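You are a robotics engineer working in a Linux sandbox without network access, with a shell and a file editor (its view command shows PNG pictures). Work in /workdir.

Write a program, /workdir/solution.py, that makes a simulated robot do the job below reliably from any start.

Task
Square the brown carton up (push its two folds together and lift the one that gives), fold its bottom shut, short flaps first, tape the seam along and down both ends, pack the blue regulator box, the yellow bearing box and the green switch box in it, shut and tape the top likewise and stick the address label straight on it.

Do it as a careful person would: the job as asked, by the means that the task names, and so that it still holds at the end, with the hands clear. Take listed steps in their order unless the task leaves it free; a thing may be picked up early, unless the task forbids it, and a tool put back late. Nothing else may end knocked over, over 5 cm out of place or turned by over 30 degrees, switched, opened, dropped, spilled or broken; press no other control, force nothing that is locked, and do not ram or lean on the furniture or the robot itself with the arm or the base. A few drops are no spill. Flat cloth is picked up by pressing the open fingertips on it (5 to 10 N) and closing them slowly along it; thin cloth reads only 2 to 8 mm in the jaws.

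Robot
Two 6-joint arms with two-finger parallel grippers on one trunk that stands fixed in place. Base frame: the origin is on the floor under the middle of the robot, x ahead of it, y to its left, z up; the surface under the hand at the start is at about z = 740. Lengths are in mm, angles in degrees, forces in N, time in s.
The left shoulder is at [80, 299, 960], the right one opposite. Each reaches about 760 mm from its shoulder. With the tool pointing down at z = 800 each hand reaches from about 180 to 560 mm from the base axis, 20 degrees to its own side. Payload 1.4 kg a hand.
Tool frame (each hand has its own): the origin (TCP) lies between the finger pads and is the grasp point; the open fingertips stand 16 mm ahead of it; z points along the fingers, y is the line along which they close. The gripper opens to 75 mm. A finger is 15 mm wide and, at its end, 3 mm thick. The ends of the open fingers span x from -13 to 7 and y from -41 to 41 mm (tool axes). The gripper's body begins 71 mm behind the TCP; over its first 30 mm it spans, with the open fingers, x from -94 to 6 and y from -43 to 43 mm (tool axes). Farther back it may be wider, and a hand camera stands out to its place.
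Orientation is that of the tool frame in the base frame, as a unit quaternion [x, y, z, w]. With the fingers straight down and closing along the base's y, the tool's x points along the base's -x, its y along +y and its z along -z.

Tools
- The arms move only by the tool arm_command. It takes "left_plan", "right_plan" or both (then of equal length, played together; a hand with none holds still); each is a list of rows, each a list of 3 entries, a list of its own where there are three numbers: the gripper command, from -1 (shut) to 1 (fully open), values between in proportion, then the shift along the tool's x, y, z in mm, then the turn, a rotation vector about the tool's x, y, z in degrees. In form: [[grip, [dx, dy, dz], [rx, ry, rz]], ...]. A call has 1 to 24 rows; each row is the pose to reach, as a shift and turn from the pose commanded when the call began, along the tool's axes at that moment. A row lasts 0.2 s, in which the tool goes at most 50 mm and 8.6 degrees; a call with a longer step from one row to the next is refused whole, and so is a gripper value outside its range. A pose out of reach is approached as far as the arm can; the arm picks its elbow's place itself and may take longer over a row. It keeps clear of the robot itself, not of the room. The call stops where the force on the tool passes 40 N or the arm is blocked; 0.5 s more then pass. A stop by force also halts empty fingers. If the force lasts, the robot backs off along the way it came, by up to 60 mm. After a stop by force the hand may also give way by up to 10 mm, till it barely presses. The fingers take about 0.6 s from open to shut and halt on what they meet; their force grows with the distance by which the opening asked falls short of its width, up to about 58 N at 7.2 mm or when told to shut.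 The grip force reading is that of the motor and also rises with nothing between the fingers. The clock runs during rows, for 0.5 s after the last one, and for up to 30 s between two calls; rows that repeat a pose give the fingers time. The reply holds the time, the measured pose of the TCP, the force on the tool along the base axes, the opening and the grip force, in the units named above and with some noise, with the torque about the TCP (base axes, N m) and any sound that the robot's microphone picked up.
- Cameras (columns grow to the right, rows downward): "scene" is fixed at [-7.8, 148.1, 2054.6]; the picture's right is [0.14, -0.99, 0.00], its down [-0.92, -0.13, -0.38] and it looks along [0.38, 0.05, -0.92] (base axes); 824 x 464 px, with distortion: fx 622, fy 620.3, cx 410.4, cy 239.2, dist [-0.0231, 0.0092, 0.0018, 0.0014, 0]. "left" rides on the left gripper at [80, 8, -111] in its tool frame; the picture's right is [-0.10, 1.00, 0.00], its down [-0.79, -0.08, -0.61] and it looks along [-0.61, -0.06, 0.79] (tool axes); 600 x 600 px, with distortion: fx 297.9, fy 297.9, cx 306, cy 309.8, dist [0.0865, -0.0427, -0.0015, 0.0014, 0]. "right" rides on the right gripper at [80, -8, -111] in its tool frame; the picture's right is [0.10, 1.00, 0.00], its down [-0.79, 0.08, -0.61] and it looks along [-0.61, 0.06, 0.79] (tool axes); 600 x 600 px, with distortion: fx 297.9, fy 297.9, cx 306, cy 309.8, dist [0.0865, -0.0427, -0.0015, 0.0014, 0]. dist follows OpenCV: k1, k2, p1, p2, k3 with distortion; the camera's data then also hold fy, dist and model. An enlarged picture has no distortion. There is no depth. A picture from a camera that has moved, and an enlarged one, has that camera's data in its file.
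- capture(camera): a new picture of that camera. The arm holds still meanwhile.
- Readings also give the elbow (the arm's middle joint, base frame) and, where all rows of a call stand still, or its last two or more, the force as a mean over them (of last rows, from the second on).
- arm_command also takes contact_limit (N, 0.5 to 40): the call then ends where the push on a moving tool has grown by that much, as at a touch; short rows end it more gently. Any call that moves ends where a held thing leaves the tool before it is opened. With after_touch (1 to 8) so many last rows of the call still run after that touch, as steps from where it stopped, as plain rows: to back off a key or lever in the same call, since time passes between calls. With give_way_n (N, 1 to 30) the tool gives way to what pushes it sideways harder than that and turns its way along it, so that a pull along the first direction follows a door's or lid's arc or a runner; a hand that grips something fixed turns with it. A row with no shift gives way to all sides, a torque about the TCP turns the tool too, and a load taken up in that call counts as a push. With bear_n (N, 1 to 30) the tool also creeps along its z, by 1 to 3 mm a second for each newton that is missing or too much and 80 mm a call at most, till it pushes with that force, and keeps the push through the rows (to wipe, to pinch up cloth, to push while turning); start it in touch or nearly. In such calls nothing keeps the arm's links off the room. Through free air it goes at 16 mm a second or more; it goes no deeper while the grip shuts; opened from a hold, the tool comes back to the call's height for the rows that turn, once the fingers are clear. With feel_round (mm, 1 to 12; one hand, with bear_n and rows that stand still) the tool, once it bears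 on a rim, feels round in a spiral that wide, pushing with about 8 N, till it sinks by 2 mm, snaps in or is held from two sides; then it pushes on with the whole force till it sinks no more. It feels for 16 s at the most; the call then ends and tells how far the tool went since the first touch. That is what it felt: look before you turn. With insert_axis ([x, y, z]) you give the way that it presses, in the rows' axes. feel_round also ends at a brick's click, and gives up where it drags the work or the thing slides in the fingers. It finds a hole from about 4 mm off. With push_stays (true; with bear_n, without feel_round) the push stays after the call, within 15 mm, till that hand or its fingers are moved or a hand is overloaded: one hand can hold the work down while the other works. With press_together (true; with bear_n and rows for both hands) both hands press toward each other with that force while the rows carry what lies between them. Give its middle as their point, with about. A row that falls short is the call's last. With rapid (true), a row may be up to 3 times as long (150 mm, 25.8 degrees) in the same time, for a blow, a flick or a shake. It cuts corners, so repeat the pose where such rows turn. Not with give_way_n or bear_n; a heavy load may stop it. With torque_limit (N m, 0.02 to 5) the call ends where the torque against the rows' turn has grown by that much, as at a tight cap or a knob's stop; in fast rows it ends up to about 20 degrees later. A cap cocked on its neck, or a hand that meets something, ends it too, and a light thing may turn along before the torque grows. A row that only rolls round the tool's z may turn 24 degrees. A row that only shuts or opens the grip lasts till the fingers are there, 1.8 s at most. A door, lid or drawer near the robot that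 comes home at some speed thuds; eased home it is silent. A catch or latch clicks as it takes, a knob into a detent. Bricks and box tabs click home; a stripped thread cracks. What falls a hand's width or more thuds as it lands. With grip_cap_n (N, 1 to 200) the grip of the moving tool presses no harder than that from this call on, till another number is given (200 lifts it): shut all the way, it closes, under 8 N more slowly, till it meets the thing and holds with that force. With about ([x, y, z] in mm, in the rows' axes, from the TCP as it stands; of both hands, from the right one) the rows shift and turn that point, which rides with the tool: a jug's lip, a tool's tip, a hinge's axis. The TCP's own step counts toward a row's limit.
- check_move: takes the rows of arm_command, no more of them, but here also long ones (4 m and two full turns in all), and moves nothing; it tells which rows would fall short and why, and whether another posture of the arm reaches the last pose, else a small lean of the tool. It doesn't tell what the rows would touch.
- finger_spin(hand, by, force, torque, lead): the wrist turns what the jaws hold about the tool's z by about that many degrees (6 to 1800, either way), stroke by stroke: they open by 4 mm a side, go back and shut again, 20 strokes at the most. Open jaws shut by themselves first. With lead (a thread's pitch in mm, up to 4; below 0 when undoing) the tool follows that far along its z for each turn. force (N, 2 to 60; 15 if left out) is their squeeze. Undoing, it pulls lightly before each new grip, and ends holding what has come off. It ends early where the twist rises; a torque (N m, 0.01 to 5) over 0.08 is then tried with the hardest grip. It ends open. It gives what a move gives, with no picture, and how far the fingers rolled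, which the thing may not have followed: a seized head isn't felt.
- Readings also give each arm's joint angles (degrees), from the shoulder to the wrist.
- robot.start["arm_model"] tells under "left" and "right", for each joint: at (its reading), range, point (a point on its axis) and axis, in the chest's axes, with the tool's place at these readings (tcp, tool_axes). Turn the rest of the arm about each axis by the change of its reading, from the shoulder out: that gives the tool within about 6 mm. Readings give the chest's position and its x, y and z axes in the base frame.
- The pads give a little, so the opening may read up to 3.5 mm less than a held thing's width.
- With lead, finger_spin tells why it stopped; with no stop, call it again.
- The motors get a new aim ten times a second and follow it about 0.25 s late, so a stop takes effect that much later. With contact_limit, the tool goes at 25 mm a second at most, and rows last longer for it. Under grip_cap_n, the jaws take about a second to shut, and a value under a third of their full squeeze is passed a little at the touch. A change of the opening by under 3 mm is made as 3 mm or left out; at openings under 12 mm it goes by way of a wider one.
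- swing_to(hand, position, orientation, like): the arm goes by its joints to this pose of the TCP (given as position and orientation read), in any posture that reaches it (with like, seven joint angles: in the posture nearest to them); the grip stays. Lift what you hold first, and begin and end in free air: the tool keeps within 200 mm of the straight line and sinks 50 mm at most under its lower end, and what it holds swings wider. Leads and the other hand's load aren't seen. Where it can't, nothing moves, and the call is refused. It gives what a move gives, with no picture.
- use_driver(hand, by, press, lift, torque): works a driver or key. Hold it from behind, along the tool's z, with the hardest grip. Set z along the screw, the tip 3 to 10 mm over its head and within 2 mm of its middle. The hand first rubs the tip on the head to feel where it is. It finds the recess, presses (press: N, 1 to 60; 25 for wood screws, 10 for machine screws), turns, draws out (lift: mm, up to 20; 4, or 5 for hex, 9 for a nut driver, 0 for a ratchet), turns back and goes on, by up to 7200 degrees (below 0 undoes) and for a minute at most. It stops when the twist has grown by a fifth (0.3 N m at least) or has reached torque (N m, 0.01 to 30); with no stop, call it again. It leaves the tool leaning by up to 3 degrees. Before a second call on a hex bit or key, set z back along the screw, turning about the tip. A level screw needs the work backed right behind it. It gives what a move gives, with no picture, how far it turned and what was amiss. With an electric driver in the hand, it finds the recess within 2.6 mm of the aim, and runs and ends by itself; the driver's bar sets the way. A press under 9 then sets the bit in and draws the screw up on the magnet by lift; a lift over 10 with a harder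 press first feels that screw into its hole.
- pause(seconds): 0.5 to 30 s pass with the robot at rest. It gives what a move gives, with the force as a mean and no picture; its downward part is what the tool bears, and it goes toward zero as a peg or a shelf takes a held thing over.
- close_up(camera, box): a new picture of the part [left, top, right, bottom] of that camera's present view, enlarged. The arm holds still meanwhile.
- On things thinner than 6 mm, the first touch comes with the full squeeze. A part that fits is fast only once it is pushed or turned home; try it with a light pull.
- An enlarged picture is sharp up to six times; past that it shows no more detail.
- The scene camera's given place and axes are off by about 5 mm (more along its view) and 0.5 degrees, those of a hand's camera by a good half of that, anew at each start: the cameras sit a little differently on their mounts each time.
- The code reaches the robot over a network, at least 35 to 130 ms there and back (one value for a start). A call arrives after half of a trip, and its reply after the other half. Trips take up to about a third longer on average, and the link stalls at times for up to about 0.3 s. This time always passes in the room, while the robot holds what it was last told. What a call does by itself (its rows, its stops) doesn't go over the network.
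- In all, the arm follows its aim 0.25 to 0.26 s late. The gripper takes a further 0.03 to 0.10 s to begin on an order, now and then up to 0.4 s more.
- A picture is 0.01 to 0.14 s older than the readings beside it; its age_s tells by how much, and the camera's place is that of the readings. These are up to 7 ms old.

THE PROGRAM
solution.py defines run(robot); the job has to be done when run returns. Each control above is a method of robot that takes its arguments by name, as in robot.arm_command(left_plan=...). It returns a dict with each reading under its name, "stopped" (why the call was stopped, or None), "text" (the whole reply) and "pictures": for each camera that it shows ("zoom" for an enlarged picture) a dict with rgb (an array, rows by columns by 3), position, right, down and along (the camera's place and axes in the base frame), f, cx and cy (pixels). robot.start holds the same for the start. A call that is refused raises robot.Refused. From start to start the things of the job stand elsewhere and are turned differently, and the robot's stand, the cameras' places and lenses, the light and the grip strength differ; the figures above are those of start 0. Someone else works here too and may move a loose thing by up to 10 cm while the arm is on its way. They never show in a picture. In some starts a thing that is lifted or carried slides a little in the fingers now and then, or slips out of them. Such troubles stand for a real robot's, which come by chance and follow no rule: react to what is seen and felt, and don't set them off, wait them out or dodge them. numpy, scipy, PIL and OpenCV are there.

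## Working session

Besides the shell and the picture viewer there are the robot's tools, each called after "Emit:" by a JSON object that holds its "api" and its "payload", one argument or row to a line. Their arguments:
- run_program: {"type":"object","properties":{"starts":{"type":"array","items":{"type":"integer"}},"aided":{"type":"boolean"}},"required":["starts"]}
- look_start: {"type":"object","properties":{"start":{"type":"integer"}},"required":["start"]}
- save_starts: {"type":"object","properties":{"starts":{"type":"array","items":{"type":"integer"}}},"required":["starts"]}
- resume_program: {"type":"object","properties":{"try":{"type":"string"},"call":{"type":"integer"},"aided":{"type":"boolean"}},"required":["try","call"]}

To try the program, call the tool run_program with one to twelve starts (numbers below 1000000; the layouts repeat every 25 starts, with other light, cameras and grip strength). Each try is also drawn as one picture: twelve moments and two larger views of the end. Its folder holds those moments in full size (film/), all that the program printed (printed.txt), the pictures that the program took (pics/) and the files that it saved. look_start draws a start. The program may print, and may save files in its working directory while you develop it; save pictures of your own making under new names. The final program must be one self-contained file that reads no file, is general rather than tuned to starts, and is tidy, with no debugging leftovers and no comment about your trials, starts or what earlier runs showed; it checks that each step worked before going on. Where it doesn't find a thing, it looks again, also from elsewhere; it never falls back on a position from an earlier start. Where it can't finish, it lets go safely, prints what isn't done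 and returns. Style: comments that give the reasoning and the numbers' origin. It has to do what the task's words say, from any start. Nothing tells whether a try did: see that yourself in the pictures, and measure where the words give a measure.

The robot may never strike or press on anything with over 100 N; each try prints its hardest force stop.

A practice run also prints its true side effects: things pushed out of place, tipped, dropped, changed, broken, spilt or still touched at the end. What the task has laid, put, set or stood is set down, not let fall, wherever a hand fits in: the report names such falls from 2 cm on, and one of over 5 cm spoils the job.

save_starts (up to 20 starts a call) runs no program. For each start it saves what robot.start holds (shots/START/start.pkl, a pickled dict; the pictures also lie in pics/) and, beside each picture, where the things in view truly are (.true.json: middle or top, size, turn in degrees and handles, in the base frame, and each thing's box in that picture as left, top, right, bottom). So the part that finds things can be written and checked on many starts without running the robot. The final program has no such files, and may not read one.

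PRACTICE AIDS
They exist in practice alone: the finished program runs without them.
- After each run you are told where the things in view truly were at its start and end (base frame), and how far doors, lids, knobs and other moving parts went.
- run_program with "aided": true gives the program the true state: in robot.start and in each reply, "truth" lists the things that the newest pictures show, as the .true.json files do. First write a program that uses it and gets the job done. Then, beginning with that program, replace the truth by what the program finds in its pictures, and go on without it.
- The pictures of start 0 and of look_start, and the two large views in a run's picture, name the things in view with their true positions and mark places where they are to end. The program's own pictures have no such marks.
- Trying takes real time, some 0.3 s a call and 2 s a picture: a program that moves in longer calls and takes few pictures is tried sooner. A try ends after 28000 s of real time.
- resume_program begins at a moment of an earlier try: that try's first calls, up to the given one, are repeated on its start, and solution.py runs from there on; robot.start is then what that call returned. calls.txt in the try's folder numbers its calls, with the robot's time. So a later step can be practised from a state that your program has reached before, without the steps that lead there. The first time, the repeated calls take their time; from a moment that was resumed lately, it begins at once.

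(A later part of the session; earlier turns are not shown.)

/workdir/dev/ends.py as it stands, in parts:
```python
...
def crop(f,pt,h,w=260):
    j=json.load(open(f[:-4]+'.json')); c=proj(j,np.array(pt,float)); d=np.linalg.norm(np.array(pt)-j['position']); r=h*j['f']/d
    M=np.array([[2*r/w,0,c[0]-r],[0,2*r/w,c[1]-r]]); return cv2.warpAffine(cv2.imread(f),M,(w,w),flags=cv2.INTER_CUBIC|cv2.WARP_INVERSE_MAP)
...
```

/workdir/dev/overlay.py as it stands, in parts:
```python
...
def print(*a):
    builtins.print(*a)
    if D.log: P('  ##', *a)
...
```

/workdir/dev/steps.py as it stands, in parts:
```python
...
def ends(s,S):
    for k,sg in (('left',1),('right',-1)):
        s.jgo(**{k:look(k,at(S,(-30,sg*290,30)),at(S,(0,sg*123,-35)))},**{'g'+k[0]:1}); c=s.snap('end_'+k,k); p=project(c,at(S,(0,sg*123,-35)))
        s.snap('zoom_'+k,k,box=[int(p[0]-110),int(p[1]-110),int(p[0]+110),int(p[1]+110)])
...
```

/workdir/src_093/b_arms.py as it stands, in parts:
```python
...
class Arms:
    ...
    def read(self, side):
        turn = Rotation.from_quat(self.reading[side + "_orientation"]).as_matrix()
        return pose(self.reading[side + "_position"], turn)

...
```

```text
the yellow bearing box has slipped out of the fingers

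start 138: the program ran to its end; ended at 1565 s after 886 calls; force stops 0; side effects: none; picture: runs/093_start138/film.png
truly, at the start (base frame, mm): brown carton middle [454.0, 168.0, 742.0], turned -81.0 degrees; blue regulator box middle [299.0, 330.0, 760.0], turned -7.0 degrees; brown carton inside top [410.0, 161.0, 828.0], turned -81.0 degrees; yellow bearing box middle [342.0, 458.0, 755.0], turned -66.0 degrees; green switch box middle [424.0, 339.0, 757.0], turned -6.0 degrees; address label middle [725.0, -47.0, 815.0], turned -98.0 degrees; brown carton back bottom flap middle [388.0, -15.0, 752.0], turned to 0.0 degrees (shut 90.0, open 0.0); brown carton right bottom flap middle [397.0, -49.0, 745.0], turned to -0.0 degrees (shut 90.0, open 0.0); brown carton left bottom flap middle [360.0, 188.0, 749.0], turned to 0.0 degrees (shut 90.0, open 0.0); brown carton front bottom flap middle [361.0, 153.0, 742.0], turned to 0.0 degrees (shut 90.0, open 0.0); brown carton left wall middle [449.0, 203.0, 749.0], turned to 2.0 degrees (shut 90.0, open 0.0); brown carton back wall middle [481.0, 0.0, 752.0], turned to 178.0 degrees (shut 90.0, open 0.0); brown carton right wall middle [486.0, -35.0, 745.0], turned to 2.0 degrees (shut 90.0, open 0.0); brown carton left top flap middle [537.0, 217.0, 749.0], turned to 0.0 degrees (shut 90.0, open 0.0); red tape gun middle [409.0, -246.0, 769.0], turned 5.0 degrees; brown carton front top flap middle [547.0, 182.0, 742.0], turned to 0.0 degrees (shut 90.0, open 0.0)
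truly, at the end (base frame, mm): brown carton middle [496.0, 231.0, 792.0], turned -90.0 degrees; address label middle [363.0, 234.0, 845.0], turned 2.0 degrees; brown carton back top flap middle [366.0, 230.0, 843.0], turned to 90.3 degrees (shut 90.0, open 0.0); brown carton back wall middle [323.0, 230.0, 792.0], turned to 90.1 degrees (shut 90.0, open 0.0); brown carton front top flap middle [453.0, 230.0, 843.0], turned to 90.3 degrees (shut 90.0, open 0.0); brown carton right top flap middle [410.0, 152.0, 839.0], turned to 90.8 degrees (shut 90.0, open 0.0); red tape gun middle [424.0, -247.0, 769.0], turned 7.0 degrees; brown carton back bottom flap middle [366.0, 230.0, 742.0], turned to 90.0 degrees (shut 90.0, open 0.0); brown carton right wall middle [410.0, 108.0, 792.0], turned to 89.9 degrees (shut 90.0, open 0.0); brown carton right bottom flap middle [410.0, 152.0, 745.0], turned to 89.7 degrees (shut 90.0, open 0.0); brown carton front bottom flap middle [453.0, 230.0, 742.0], turned to 90.0 degrees (shut 90.0, open 0.0)
truly, parts that move: brown carton back bottom flap turns from 90 (shut) to 0 (open) degrees: 0 at the start, -12.7 to 90.5 on the way, 90 at the end; brown carton right bottom flap turns from 90 (shut) to 0 (open) degrees: -0 at the start, -0 to 150.5 on the way, 89.7 at the end; brown carton left bottom flap turns from 90 (shut) to 0 (open) degrees: 0 at the start, 0 to 152.7 on the way, 89.7 at the end; brown carton front bottom flap turns from 90 (shut) to 0 (open) degrees: 0 at the start, 0 to 90.4 on the way, 90 at the end; brown carton left wall turns from 90 (shut) to 0 (open) degrees: 2 at the start, 2 to 135 on the way, 89.9 at the end; brown carton back wall turns from 90 (shut) to 0 (open) degrees: 178 at the start, 45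 to 178 on the way, 90.1 at the end; brown carton right wall turns from 90 (shut) to 0 (open) degrees: 2 at the start, 2 to 135 on the way, 89.9 at the end; brown carton left top flap turns from 90 (shut) to 0 (open) degrees: 0 at the start, -1.3 to 153.1 on the way, 92.4 at the end
tape: the tape does not take hold

start 139: the program ran to its end; ended at 1383 s after 785 calls; force stops 0; side effects: none; picture: runs/093_start139/film.png
truly, at the start (base frame, mm): brown carton middle [477.0, 150.0, 742.0], turned -83.0 degrees; blue regulator box middle [294.0, 389.0, 760.0], turned 112.0 degrees; brown carton inside top [433.0, 144.0, 828.0], turned -83.0 degrees; yellow bearing box middle [452.0, 474.0, 755.0], turned 107.0 degrees; green switch box middle [540.0, 398.0, 757.0], turned -144.0 degrees; address label middle [686.0, -78.0, 815.0], turned -94.0 degrees; brown carton back bottom flap middle [406.0, -31.0, 752.0], turned to 0.0 degrees (shut 90.0, open 0.0); brown carton right bottom flap middle [415.0, -65.0, 745.0], turned to -0.0 degrees (shut 90.0, open 0.0); brown carton front bottom flap middle [384.0, 138.0, 742.0], turned to 0.0 degrees (shut 90.0, open 0.0); brown carton left bottom flap middle [383.0, 173.0, 749.0], turned to 0.0 degrees (shut 90.0, open 0.0); brown carton back wall middle [499.0, -19.0, 752.0], turned to 178.0 degrees (shut 90.0, open 0.0); brown carton left wall middle [473.0, 185.0, 749.0], turned to 2.0 degrees (shut 90.0, open 0.0); red tape gun middle [420.0, -239.0, 769.0], turned 14.0 degrees; brown carton left top flap middle [562.0, 196.0, 749.0], turned to 0.0 degrees (shut 90.0, open 0.0); brown carton back top flap middle [592.0, -6.0, 752.0], turned to 0.0 degrees (shut 90.0, open 0.0);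 brown carton front top flap middle [570.0, 162.0, 742.0], turned to 0.0 degrees (shut 90.0, open 0.0)
truly, at the end (base frame, mm): brown carton middle [501.0, 223.0, 792.0], turned -91.0 degrees; address label middle [370.0, 224.0, 845.0], turned 0.0 degrees; brown carton back top flap middle [370.0, 221.0, 843.0], turned to 90.2 degrees (shut 90.0, open 0.0); brown carton left top flap middle [417.0, 301.0, 838.0], turned to 92.1 degrees (shut 90.0, open 0.0); brown carton back wall middle [327.0, 222.0, 792.0], turned to 91.6 degrees (shut 90.0, open 0.0); brown carton front top flap middle [458.0, 224.0, 843.0], turned to 90.3 degrees (shut 90.0, open 0.0); brown carton right top flap middle [411.0, 144.0, 839.0], turned to 90.4 degrees (shut 90.0, open 0.0); brown carton left wall middle [416.0, 344.0, 792.0], turned to 88.4 degrees (shut 90.0, open 0.0); brown carton back bottom flap middle [370.0, 221.0, 742.0], turned to 90.0 degrees (shut 90.0, open 0.0); red tape gun middle [415.0, -241.0, 769.0], turned 14.0 degrees; brown carton right wall middle [412.0, 101.0, 792.0], turned to 88.4 degrees (shut 90.0, open 0.0)
truly, parts that move: brown carton back bottom flap turns from 90 (shut) to 0 (open) degrees: 0 at the start, -12.7 to 90.3 on the way, 90 at the end; brown carton right bottom flap turns from 90 (shut) to 0 (open) degrees: -0 at the start, -0 to 150.2 on the way, 89.7 at the end; brown carton front bottom flap turns from 90 (shut) to 0 (open) degrees: 0 at the start, 0 to 90.4 on the way, 90 at the end; brown carton left bottom flap turns from 90 (shut) to 0 (open) degrees: 0 at the start, 0 to 152.2 on the way, 89.7 at the end; brown carton back wall turns from 90 (shut) to 0 (open) degrees: 178 at the start, 45 to 178 on the way, 91.6 at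 the end; brown carton left wall turns from 90 (shut) to 0 (open) degrees: 2 at the start, 2 to 135 on the way, 88.4 at the end; brown carton left top flap turns from 90 (shut) to 0 (open) degrees: 0 at the start, -0.2 to 153.2 on the way, 92.1 at the end; brown carton back top flap turns from 90 (shut) to 0 (open) degrees: 0 at the start, -1.9 to 90.3 on the way, 90.2 at the end
pack: the blue regulator box has been moved

start 140: the program ran to its end; ended at 1425 s after 812 calls; force stops 0; side effects: none; picture: runs/093_start140/film.png
truly, at the start (base frame, mm): brown carton middle [415.0, 187.0, 742.0], turned -71.0 degrees; blue regulator box middle [413.0, 441.0, 760.0], turned 48.0 degrees; brown carton inside top [373.0, 172.0, 828.0], turned -71.0 degrees; yellow bearing box middle [657.0, 326.0, 755.0], turned 72.0 degrees; green switch box middle [611.0, 522.0, 757.0], turned 148.0 degrees; address label middle [726.0, -35.0, 815.0], turned -91.0 degrees; brown carton back bottom flap middle [382.0, -5.0, 752.0], turned to 0.0 degrees (shut 90.0, open 0.0); brown carton front bottom flap middle [326.0, 156.0, 742.0], turned to 0.0 degrees (shut 90.0, open 0.0); brown carton left bottom flap middle [318.0, 190.0, 749.0], turned to 0.0 degrees (shut 90.0, open 0.0); brown carton left wall middle [403.0, 220.0, 749.0], turned to 2.0 degrees (shut 90.0, open 0.0); brown carton left top flap middle [488.0, 249.0, 749.0], turned to 0.0 degrees (shut 90.0, open 0.0); brown carton back wall middle [471.0, 26.0, 752.0], turned to 178.0 degrees (shut 90.0, open 0.0); brown carton front top flap middle [503.0, 218.0, 742.0], turned to 0.0 degrees (shut 90.0, open 0.0); brown carton back top flap middle [559.0, 57.0, 752.0], turned to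 0.0 degrees (shut 90.0, open 0.0); red tape gun middle [472.0, -173.0, 769.0], turned 2.0 degrees
truly, at the end (base frame, mm): brown carton middle [491.0, 229.0, 792.0], turned -90.0 degrees; address label middle [360.0, 228.0, 845.0], turned 1.0 degrees; brown carton back top flap middle [361.0, 226.0, 843.0], turned to 90.2 degrees (shut 90.0, open 0.0); brown carton left top flap middle [405.0, 306.0, 838.0], turned to 92.1 degrees (shut 90.0, open 0.0); brown carton back wall middle [317.0, 226.0, 792.0], turned to 91.0 degrees (shut 90.0, open 0.0); brown carton front top flap middle [448.0, 229.0, 843.0], turned to 90.3 degrees (shut 90.0, open 0.0); brown carton right top flap middle [403.0, 149.0, 839.0], turned to 90.4 degrees (shut 90.0, open 0.0); brown carton left wall middle [405.0, 349.0, 792.0], turned to 89.0 degrees (shut 90.0, open 0.0); brown carton right wall middle [404.0, 106.0, 792.0], turned to 89.0 degrees (shut 90.0, open 0.0); red tape gun middle [475.0, -175.0, 769.0], turned 3.0 degrees
truly, parts that move: brown carton back bottom flap turns from 90 (shut) to 0 (open) degrees: 0 at the start, -13.3 to 90.4 on the way, 90 at the end; brown carton front bottom flap turns from 90 (shut) to 0 (open) degrees: 0 at the start, -1.4 to 90.4 on the way, 90 at the end; brown carton left bottom flap turns from 90 (shut) to 0 (open) degrees: 0 at the start, 0 to 153.6 on the way, 89.7 at the end; brown carton left wall turns from 90 (shut) to 0 (open) degrees: 2 at the start, 2 to 135 on the way, 89 at the end; brown carton left top flap turns from 90 (shut) to 0 (open) degrees: 0 at the start, -0.8 to 153.2 on the way, 92.1 at the end; brown carton back wall turns from 90 (shut) to 0 (open) degrees: 178 at the start, 45 to 178 on the way, 91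 at the end; brown carton front top flap turns from 90 (shut) to 0 (open) degrees: 0 at the start, -0.3 to 90.4 on the way, 90.3 at the end; brown carton back top flap turns from 90 (shut) to 0 (open) degrees: 0 at the start, -1.6 to 90.4 on the way, 90.2 at the end
```

```bash
cd /workdir; sed -n 75,162p src/f_steps.py; sed -n '/^class Gun/,/^class Label/p' src/d_things.py; python3 dev/ends.py 093; cp tmp/m.png tmp/ends.png; python3 - <<'E'
import cv2,numpy as np,glob
ims=[]
for s in (130,132):
    fs=sorted(glob.glob(f'runs/093_start{s}/pics/*.png'),key=lambda f:int(f.split('/')[-1].split('_')[0]))
    print([f.split('/')[-1][:-4] for f in fs[-40:]])
    for f in fs[-8:]:
        im=cv2.resize(cv2.imread(f),(400,400)); cv2.putText(im,f'{s} '+f.split('/')[-1],(5,20),0,.6,(0,0,255),2); ims.append(im)
cv2.imwrite('tmp/m.png',np.vstack([np.hstack(ims[i:i+4]) for i in range(0,len(ims),4)]))
E
```

```text
def grip(job, side, thing, grasp, opening, force, height):
    """Take a thing that lies on the table, with a last look at it from just above."""
    arms = job.arms
    planned = thing.frame
    arms.travel(jaws={side: opening}, **{side: leaned(side, raised(planned @ grasp, height))})
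    if not job.sight(thing) or (np.array(gap(planned, thing.frame)) > (20, 10)).any():
        raise Setback(f"the {thing.name} has been moved")
    arms.move(**{side: leaned(side, raised(thing.frame @ grasp, height - 10))})
    arms.settle(side, thing.frame @ grasp, speed=70)
    if abs(arms.fingers(side, 0, force) - thing.width) > 7:
        arms.fingers(side, opening)
        raise Setback(f"the jaws did not get the {thing.name}")
    job.take(side, thing, grasp)


def take_gun(job, grasp):
    grip(job, "right", job.gun, grasp, 50, 200, 70)
    job.arms.move(right=holding_gun(job, raised(job.gun.frame, 45)), speed=100)


def put_gun(job, G):
    arms, grasp = job.arms, job.held["right"][1]
    arms.travel(right=holding_gun(job, raised(G, 45)))
    arms.move(right=[holding_gun(job, raised(G, 15)), holding_gun(job, G), G @ grasp], speed=60)
    job.let_go("right", 50)
    arms.move(right=leaned("right", raised(G @ grasp, 70)))


def gun_is_at(job, G):
    """Look for the gun, either side up, and tell whether it lies at G."""
    job.arms.rest("right")
    job.gun = job.find(job.gun, Gun(not job.gun.upside_down, job.gun.values), radius=200, turn=180)
    distance, angle = gap(job.gun.frame, G)
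    return distance < 25 and angle < 10


def carry_gun(job, G):
    """Lay the gun at G; or at its park, if no one grasp is in reach at both places."""
    def room(goal, grasp):
        return min(5, *(margin("right", raised(P @ grasp, up)) for P in (start, goal) for up in (0, 45)))

    start = job.gun.frame
    goals = [G] if gap(start, GUN_PARK)[0] < 40 else [G, GUN_PARK]
    # Upside down, the handle lies 34 mm to the other side, and the side plate covers its root.
    grasps = [pose(np.multiply((-16, 34, 0), job.gun.upside_down)) @ grasp for grasp in CARRYING_GRASPS]
    goal, grasp = max(itertools.product(goals, grasps), key=lambda way: room(*way))
    take_gun(job, grasp)
    put_gun(job, goal)


def move_gun(job, G):
    """Have the gun lie at G, right side up."""
    there = gun_is_at(job, G)
    if job.gun.upside_down:
        return job.do(right_gun)
    return there or carry_gun(job, G)


def right_gun(job):
    # Nearer than the park, since the hand has to go high and far to the right.
    G = spot(job.on_table(380, -440, 70), -440, -95, job.gun.height)
    there = gun_is_at(job, G)
    if not job.gun.upside_down:
        return True
    return turn_gun_over(job) if there else carry_gun(job, G)


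def turn_gun_over(job):
    """Turn the gun end over end by its handle's end, 283 mm from the nose.

    Under 15 N it swings between the pads; the hardest grip carries it past the vertical.
    """
    def hand(ahead, up, lean):
        return leaned("right", gun.frame @ pose(grasp[:3, 3] + (ahead, 0, up), rot(Y, -lean) @ grasp[:3, :3]))

    arms, gun = job.arms, job.gun
    grasp = pose((0, 34 * gun.upside_down, 0)) @ gun_grasp(-130, -7)
    grip(job, "right", gun, grasp, 50, 15, 70)
    arms.move(right=[hand(-10, 110, 15), hand(0, 220, 25), hand(50, 285, 25)], speed=80)
    arms.fingers("right", 0, 200)
    arms.move(right=[hand(100, 285, 0), hand(170, 250, -25), hand(230, 185, -25)], speed=80)
    arms.fingers("right", 0, 15)
    arms.move(right=[hand(260, 130, -10), hand(260, 30, 0), hand(260, 8, 0)], speed=60)
    job.gun = Gun(not gun.upside_down)
    job.take("right", job.gun, inverse(gun.frame @ spot(0, 0, 180, 0)) @ hand(260, 8, 0))
    job.let_go("right", 50)
    arms.move(right=hand(260, 80, 0))

class Gun(Thing):
    """The tape gun on its side: x to its nose, z up. Its red hub and handle are what is sought."""

    ROLLER = np.array([141.5, -50.5, 0])  # the pressing roller's middle; its radius is 12
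    WEIGHT, MASS_CENTRE = 4.7, (20, 0, 0)
    width = 20  # of the handle

    def __init__(self, upside_down=False, values=AHEAD):
        """After a fall it may lie on its other side, where it is its own mirror image.

        Its side plate then hides all but a segment of the hub, and the handle slopes to the table.
        """
        self.upside_down, self.mirror = upside_down, np.array([1, -1 if upside_down else 1, 1])
        self.balls = np.array([(-135, -17, 0, 22), (-95, -17, 0, 22), (-55, -17, 0, 22), (39, 9.5, 0, 60),
                               (105, -25, 0, 30), (138, -45, 0, 30)]) * (*self.mirror, 1)
        if upside_down:
            middle, arc, handle = (39, 21, 22), np.linspace(20, 160, 11), ((-97, -17, -8), (110, 20, 34))
        else:
            middle, arc, handle = (39, 9.5, 24), np.linspace(0, 360, 25), ((-87, -17, 0), (131, 20, 34))
        rim = [(39 + 36 * cosd(a), 9.5 + 36 * sind(a), middle[2]) for a in arc]
        hub = [[middle, *rim[i:i + 3]] for i in range(0, len(rim) - 1, 2)]
        super().__init__("tape gun", "red", [*hub, *cuboid(*handle)] * self.mirror, TABLE + 29, values)

    def probes(self, values):
        # Without the places beside the handle and round the hub, any big red thing would do.
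        red = face_points(self.local, (0.3, 0.7))
        beside = [(x, y, 0) for x in range(-150, -20, 12) for y in (-42, 8)]
        beside += [(39 + 50 * cosd(a), 9.5 + 50 * sind(a), 24) for a in range(0, 360, 12)]
        weights = np.r_[np.ones(len(red)), -np.ones(len(beside))]
        return at(spot(*values[:3], self.height), np.vstack([red, beside * self.mirror])), weights

    def block(self):
        return self.frame, np.array([154, 63, 29])


class Label(Thing):
['383_right', '385_zoom', '386_right', '388_zoom', '389_right', '392_zoom', '393_right', '397_zoom', '400_zoom', '401_right', '403_zoom', '404_right', '406_zoom', '407_right', '409_zoom', '410_right', '413_zoom', '414_right', '418_zoom', '421_zoom', '422_right', '424_zoom', '425_right', '427_zoom', '428_right', '430_zoom', '431_right', '434_zoom', '435_right', '439_zoom', '442_zoom', '443_right', '445_zoom', '446_right', '448_zoom', '449_right', '451_zoom', '452_right', '455_zoom', '456_right']
['317_right', '326_zoom', '327_left', '328_right', '331_zoom', '332_left', '333_right', '342_zoom', '343_left', '344_right', '347_zoom', '348_left', '349_right', '358_zoom', '359_left', '360_right', '361_zoom', '363_zoom', '364_right', '366_zoom', '369_zoom', '370_right', '373_zoom', '377_zoom', '378_right', '381_zoom', '384_zoom', '385_right', '388_zoom', '391_zoom', '392_right', '396_zoom', '399_zoom', '400_right', '403_zoom', '406_zoom', '407_right', '411_zoom', '414_zoom', '415_right']
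```

View /workdir/tmp/m.png

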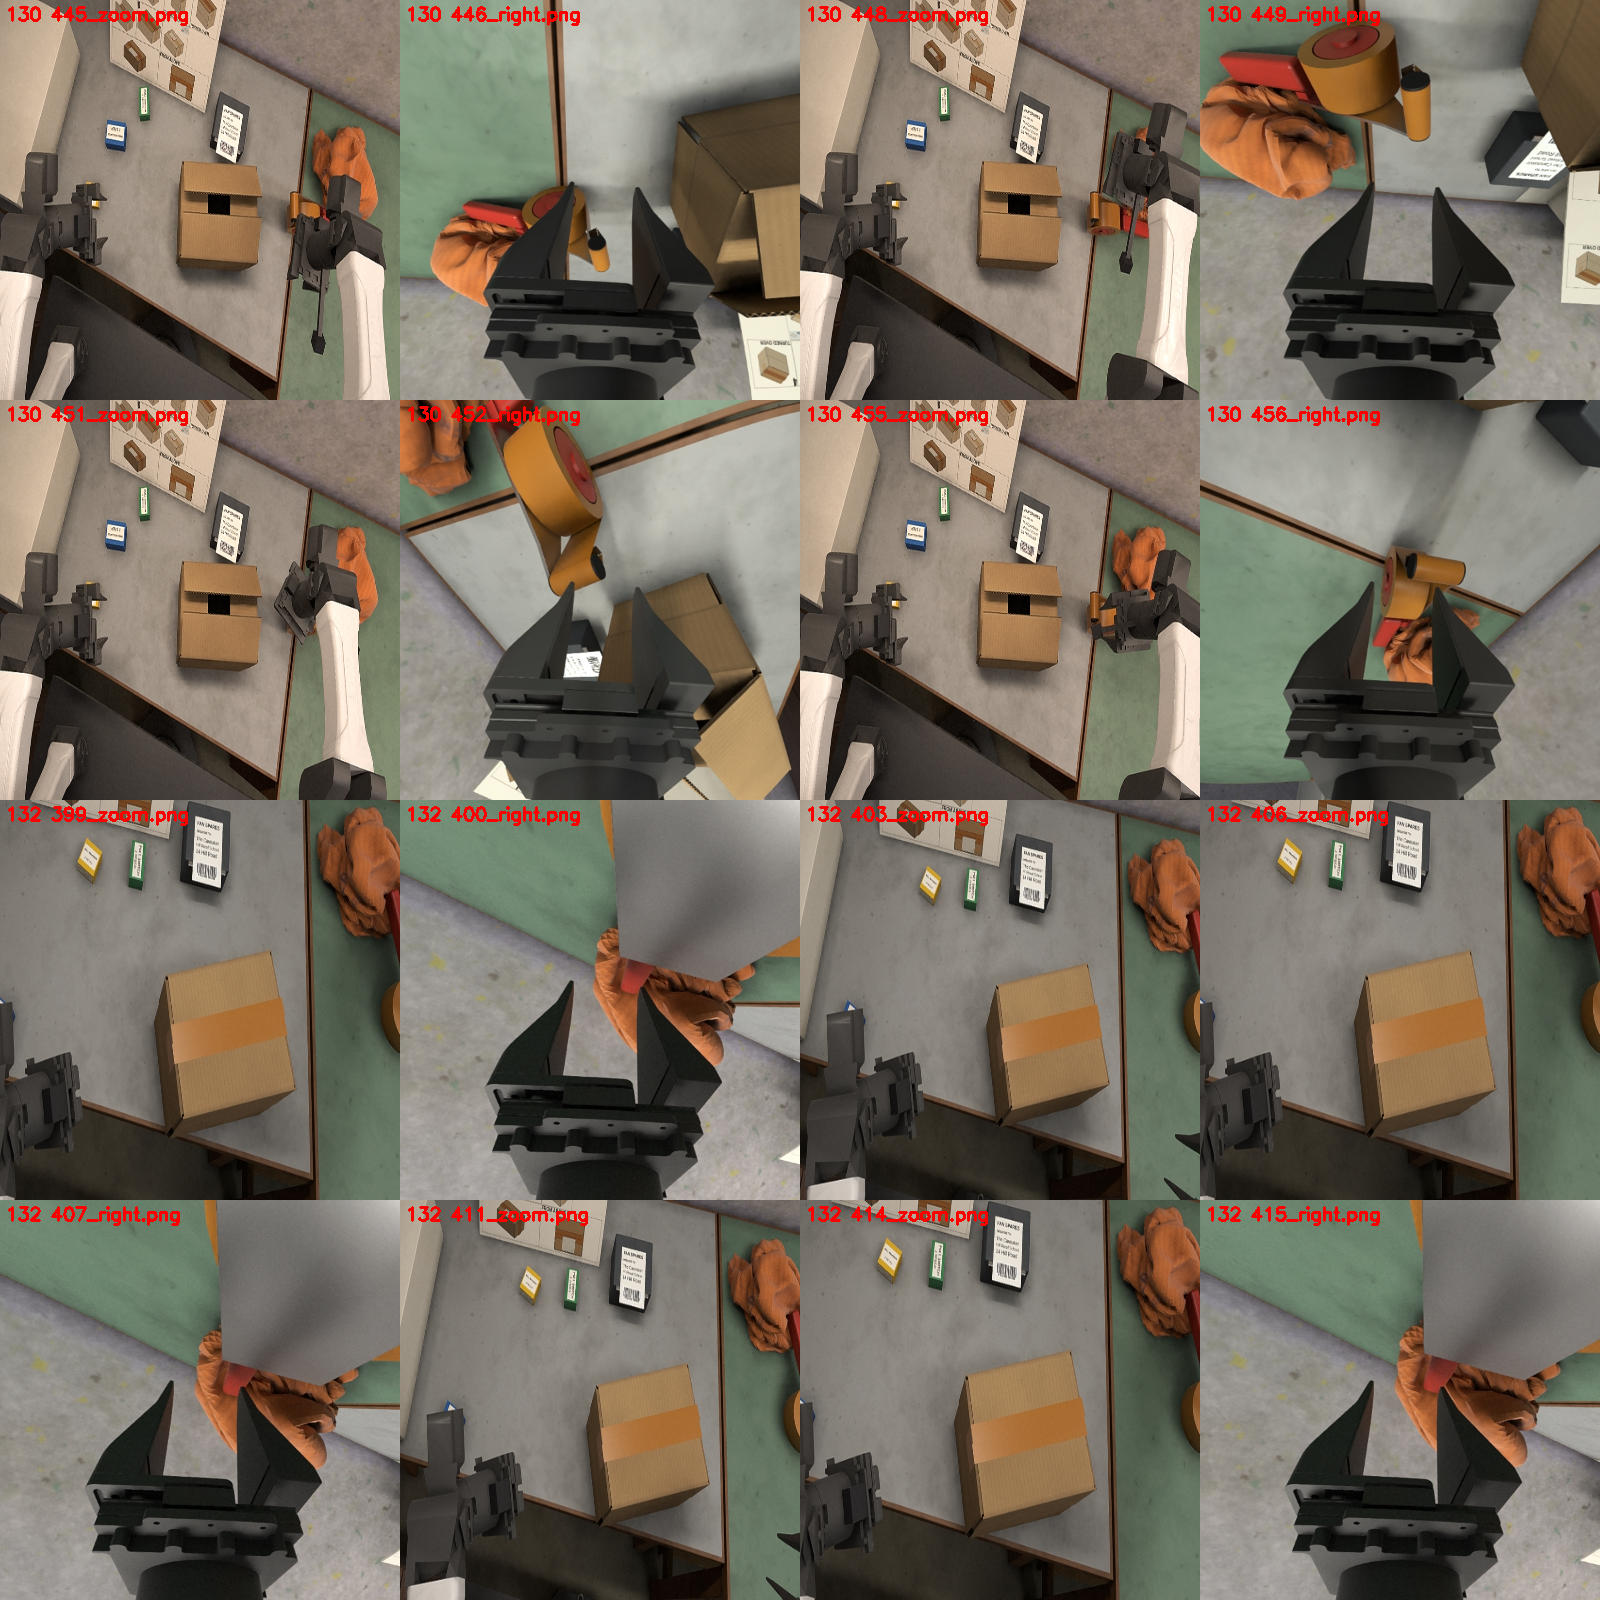

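View /workdir/tmp/ends.png

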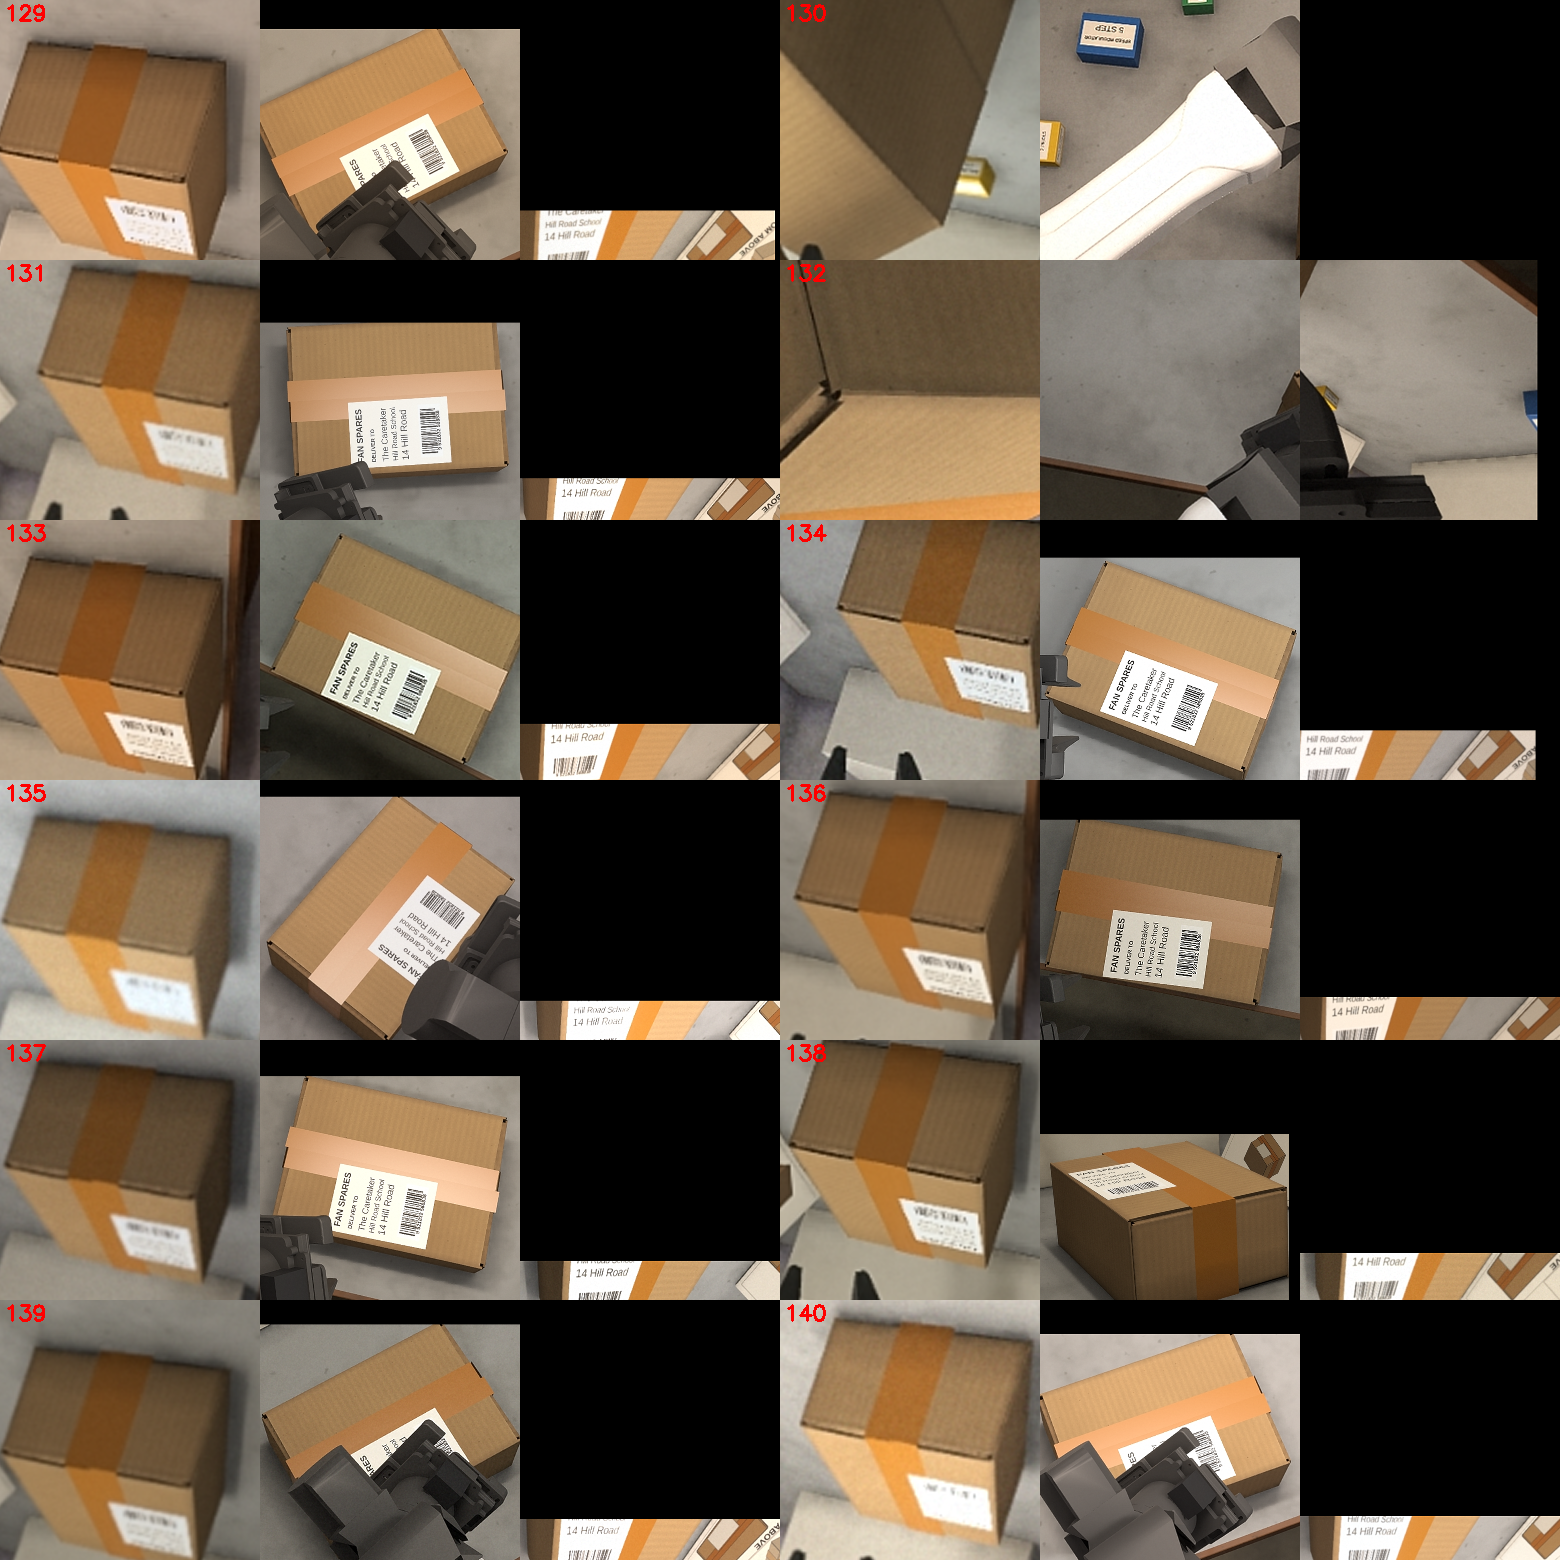

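```bash
cd /workdir; cat > tmp/e2.py <<'E'
import sys; sys.argv=['x','none']
src=open('/workdir/dev/ends.py').read().split('rows=[]')[0]; exec(src)
def tapey(im):
    im=im.astype(float)+4; a=np.log(im[...,2]/im[...,0]); return a
rows=[]
for s in (129,131,133,134,135,136,137,138,139,140):
    d=f'/workdir/runs/093_start{s}'
    fs=sorted(glob.glob(d+'/pics/*.png'),key=lambda f:int(f.split('/')[-1].split('_')[0])); n=[int(f.split('/')[-1].split('_')[0]) for f in fs]; N=[f.split('/')[-1][:-4].split('_')[1] for f in fs]
    lone=[i for i in range(1,len(fs)) if n[i]>100 and N[i]!='zoom' and n[i]-n[i-1]>1]
    packs=lone[:-1]
    T=[i for i in range(len(fs)-2) if N[i:i+3]==['zoom','left','right']]
    print(s,[(n[i],N[i]) for i in lone],[n[i] for i in T if n[i]>250])
E
python3 tmp/e2.py; sed -n '/^def tape_seen/,/^def find_boxes/p' src/f_steps.py
```

```text
129 [(106, 'left'), (110, 'left'), (113, 'left'), (118, 'left'), (122, 'left'), (125, 'left'), (131, 'right'), (511, 'left'), (551, 'left'), (573, 'left'), (838, 'left')] [256, 261, 272, 277, 322, 328, 338, 344, 354, 360, 370, 375, 418, 423, 433, 437, 448, 452, 462, 476, 480, 490, 514, 533, 554, 575, 580, 590, 595, 605, 610, 622, 636, 641, 652, 657, 700, 705, 716, 721, 731, 736, 746, 752, 793, 798, 808, 811, 816, 856, 859, 878]
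131 [(106, 'left'), (110, 'left'), (113, 'left'), (118, 'left'), (122, 'left'), (125, 'left'), (511, 'left'), (550, 'left'), (572, 'left'), (835, 'left')] [256, 261, 272, 277, 322, 328, 338, 344, 354, 360, 370, 375, 418, 423, 432, 436, 447, 451, 461, 470, 480, 490, 531, 553, 574, 579, 589, 594, 604, 609, 621, 635, 641, 651, 656, 699, 704, 715, 720, 730, 735, 746, 751, 790, 795, 805, 808, 814, 854, 857, 875]
133 [(103, 'left'), (106, 'left'), (110, 'left'), (438, 'left'), (504, 'left'), (577, 'left'), (615, 'left'), (878, 'left')] [257, 262, 308, 313, 324, 329, 340, 345, 356, 361, 403, 408, 418, 422, 432, 436, 447, 470, 474, 484, 507, 512, 523, 543, 548, 559, 597, 618, 623, 632, 637, 648, 653, 664, 678, 683, 693, 698, 742, 747, 757, 762, 773, 778, 788, 793, 834, 839, 850, 853, 858, 897, 900]
134 [(110, 'left'), (114, 'left'), (117, 'left'), (122, 'left'), (126, 'left'), (129, 'left'), (529, 'left'), (552, 'left'), (577, 'left'), (611, 'left'), (841, 'left')] [259, 265, 275, 281, 326, 331, 342, 347, 358, 363, 373, 379, 421, 426, 436, 441, 451, 455, 466, 474, 484, 510, 532, 555, 579, 584, 594, 599, 609, 615, 626, 641, 646, 656, 661, 705, 710, 720, 725, 736, 741, 751, 756, 797, 802, 813, 816, 821, 860, 863, 881]
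135 [(105, 'left'), (108, 'left'), (112, 'left'), (511, 'left'), (536, 'left'), (572, 'left'), (837, 'left')] [259, 264, 310, 315, 326, 331, 342, 347, 358, 363, 405, 410, 420, 424, 434, 439, 449, 477, 481, 491, 517, 553, 574, 579, 589, 594, 604, 609, 621, 635, 640, 651, 656, 699, 704, 715, 720, 730, 735, 746, 751, 792, 797, 807, 810, 815, 856, 859, 877]
136 [(104, 'left'), (107, 'left'), (111, 'left'), (507, 'left'), (530, 'left'), (568, 'left'), (829, 'left')] [258, 263, 309, 314, 325, 330, 341, 346, 357, 362, 404, 409, 419, 423, 433, 438, 448, 473, 477, 487, 510, 549, 570, 575, 585, 590, 600, 605, 617, 630, 635, 646, 651, 694, 699, 710, 715, 725, 730, 741, 746, 785, 790, 800, 803, 808, 848, 851, 869]
137 [(109, 'left'), (113, 'left'), (116, 'left'), (121, 'left'), (125, 'left'), (128, 'left'), (196, 'right'), (522, 'left'), (573, 'left'), (595, 'left'), (859, 'left')] [257, 263, 273, 279, 324, 329, 340, 345, 356, 361, 371, 377, 419, 424, 433, 438, 448, 452, 463, 487, 492, 502, 554, 576, 597, 602, 611, 616, 627, 632, 643, 658, 663, 673, 678, 722, 727, 737, 742, 753, 758, 768, 773, 814, 819, 830, 833, 838, 878, 881, 899]
138 [(101, 'left'), (104, 'left'), (109, 'left'), (113, 'left'), (116, 'left'), (507, 'left'), (528, 'left'), (553, 'left'), (904, 'left')] [252, 263, 272, 276, 321, 326, 337, 342, 353, 358, 369, 377, 381, 424, 429, 438, 442, 453, 457, 467, 477, 487, 510, 534, 555, 560, 570, 575, 585, 590, 602, 615, 621, 631, 639, 643, 684, 711, 715, 758, 764, 774, 779, 789, 794, 805, 813, 817, 858, 863, 873, 876, 883, 923, 926, 946]
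139 [(103, 'left'), (106, 'left'), (110, 'left'), (496, 'left'), (518, 'left'), (542, 'left'), (802, 'left')] [258, 263, 307, 312, 323, 328, 339, 344, 355, 360, 402, 408, 417, 421, 432, 436, 446, 455, 465, 475, 499, 521, 544, 549, 558, 564, 574, 579, 591, 605, 610, 621, 626, 667, 672, 683, 688, 698, 703, 713, 719, 758, 763, 773, 776, 781, 820, 823, 842]
140 [(106, 'left'), (110, 'left'), (113, 'left'), (118, 'left'), (122, 'left'), (125, 'left'), (131, 'right'), (173, 'left'), (500, 'left'), (539, 'left'), (569, 'left'), (830, 'left')] [256, 261, 272, 277, 321, 326, 337, 342, 353, 358, 369, 374, 416, 422, 431, 435, 446, 450, 460, 468, 479, 518, 550, 571, 576, 586, 591, 601, 606, 618, 632, 637, 648, 653, 693, 698, 709, 714, 724, 729, 740, 745, 786, 791, 801, 804, 809, 848, 851, 870]
def tape_seen(job):
    """Whether tape lies without a gap down the right end wall, along the seam and down the left one.

    Shade and glare change its colour, but it stays warmer than the board beside it, by 0.23 or more.
    """
    S = job.carton.frame

    def taped(points, normal):
        rows = at(S, np.add(points, np.multiply.outer((-8, 8, -42, 42), X)[:, None]))
        contrast = np.zeros(len(points))
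        for view in job.seen:
            if unit(view.place()[:3, 3] - rows.mean((0, 1))) @ normal > 0.22:
                warmth = sample(view.map("warmth"), view.project(rows))[..., 0]
                contrast = np.fmax(contrast, warmth[:2].mean(0) - warmth[2:].mean(0))
        return np.sum(contrast < 0.15) < 2

    right, left = [taped([(0, s * HALF_LENGTH, -depth) for depth in range(6, 43, 3)], s * S[:3, 1])
                   for s in (-1, 1)]
    return right, taped([(0, along, 0) for along in range(-110, 111, 5)], Z), left


def tape(job):
    """The gun lays tape well only up a wall, so each end gets a stroke, with a half turn between."""
    if job.look().taped:
        if not tape_seen(job)[0]:
            job.do(place, *TAPING_PLACE)  # where the cameras see both ends
        right, seam, left = tape_seen(job)
        if right and seam and left:
            return True
        if right:
            job.carton.values[2] += 180  # it looks the same both ways round
    job.do(place, *TAPING_PLACE)
    job.do(move_gun, GUN_PARK)
    carton = job.look()
    hold_shut(job, carton)
    shut = Carton([*carton.values[:4], 90, 90, 90, 90], other_end=carton.other_end, taped=True)
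    job.expect(shut)
    job.sight(shut)
    take_gun(job, TAPING_GRASP)
    run_gun(job, shut.frame)
    put_gun(job, GUN_PARK)


# ---------------------------------------------------------------------------- packing

def find_boxes(job):
```

```bash
cd /workdir; cat > tmp/e3.py <<'E'
exec(open('/workdir/dev/ends.py').read().split('rows=[]')[0])
K={129:(423,573,798),131:(423,572,795),133:(408,615,839),134:(426,577,802),135:(410,572,797),136:(409,568,790),137:(424,595,819),138:(429,553,863),139:(408,542,763),140:(422,569,791)}
rows=[]
for s,(b,p,t) in K.items():
    f=lambda n,c:f'/workdir/runs/093_start{s}/pics/{n:03d}_{c}.png'
    w=190
    row=[crop(f(b,'zoom'),(430,-40,925),170,w),crop(f(b+1,'left'),(410,70,890),170,w),crop(f(b+2,'right'),(450,-150,890),170,w),cv2.resize(cv2.imread(f(p,'left'))[40:400,120:480],(w,w),interpolation=cv2.INTER_AREA),crop(f(t+1,'left'),(410,70,810),150,w)]
    cv2.putText(row[0],str(s),(4,20),0,.7,(0,0,255),2); rows.append(np.hstack(row))
cv2.imwrite('/workdir/tmp/m.png',np.vstack([np.hstack(rows[i:i+2]) for i in range(0,len(rows),2)]))
E
python3 tmp/e3.py; cmp solution.py runs/093_start140/solution.py && echo same; python3 -m pyflakes solution.py; grep -n -i -E "start [0-9]|trial|run [0-9]{2,}|debug|TODO|earlier" solution.py; sed -n 1,30p solution.py
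```

```text
same
"""Square up a flat carton, tape its bottom, pack three boxes, tape its top and label it.

Lengths are in mm, angles in degrees and forces in N. Poses are 4 x 4 matrices in the base
frame unless a name says otherwise.

Three ideas carry the program:
  * The arms' readings are off by up to 2.5 degrees a joint, so they and the cameras are first
    calibrated on the flat carton. All plans are made in that true space.
  * The arms are soft and feel little. A force is made by commanding the pose that the joints'
    stiffness needs for it (see `pressing`), not by feedback.
  * Things are found by fitting the outline of a model to their colour in several pictures.
    Every step looks before it acts and looks again to see that it worked.
"""
import copy
import itertools

import cv2
import numpy as np
from scipy.spatial.transform import Rotation

SIDES = ("left", "right")
SIGN = {"left": 1, "right": -1}  # the side of the base's y on which an arm stands
TABLE = 740.0  # height of the table, from the robot's description
X, Y, Z = np.eye(3)


class Setback(Exception):
    """Something went other than planned; the step may look again and start over."""
python3.13: No module named pyflakes
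```

View /workdir/tmp/m.png

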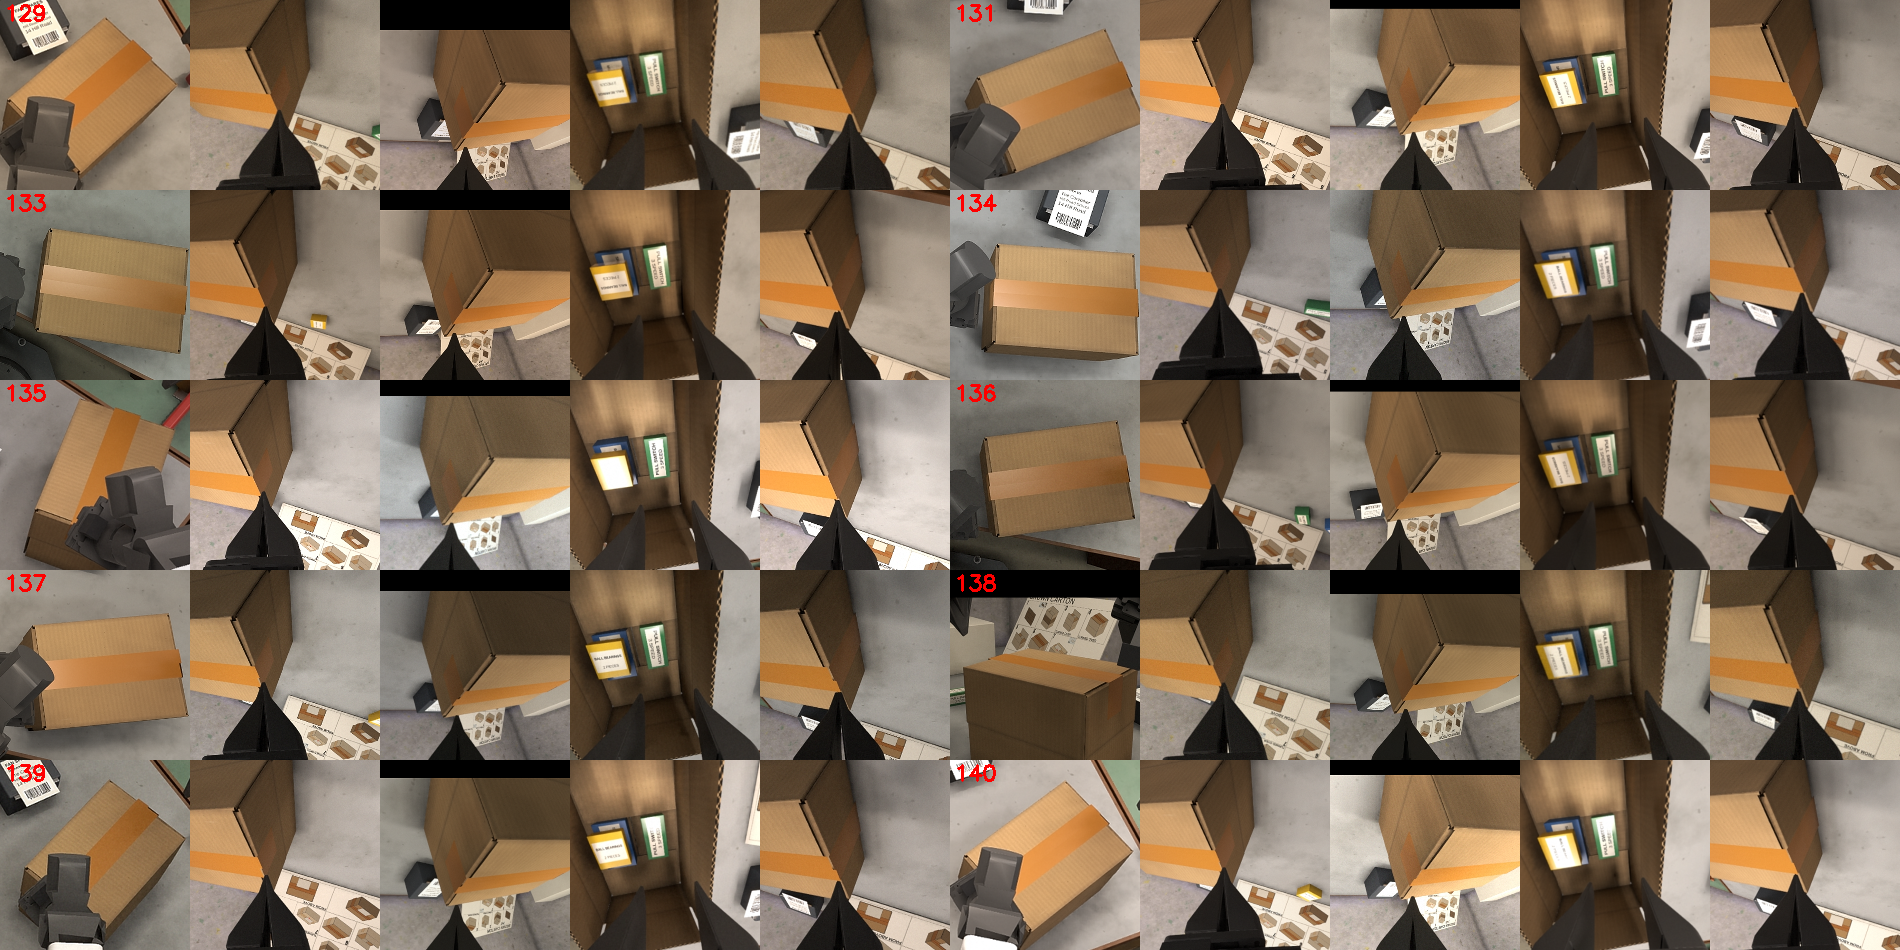

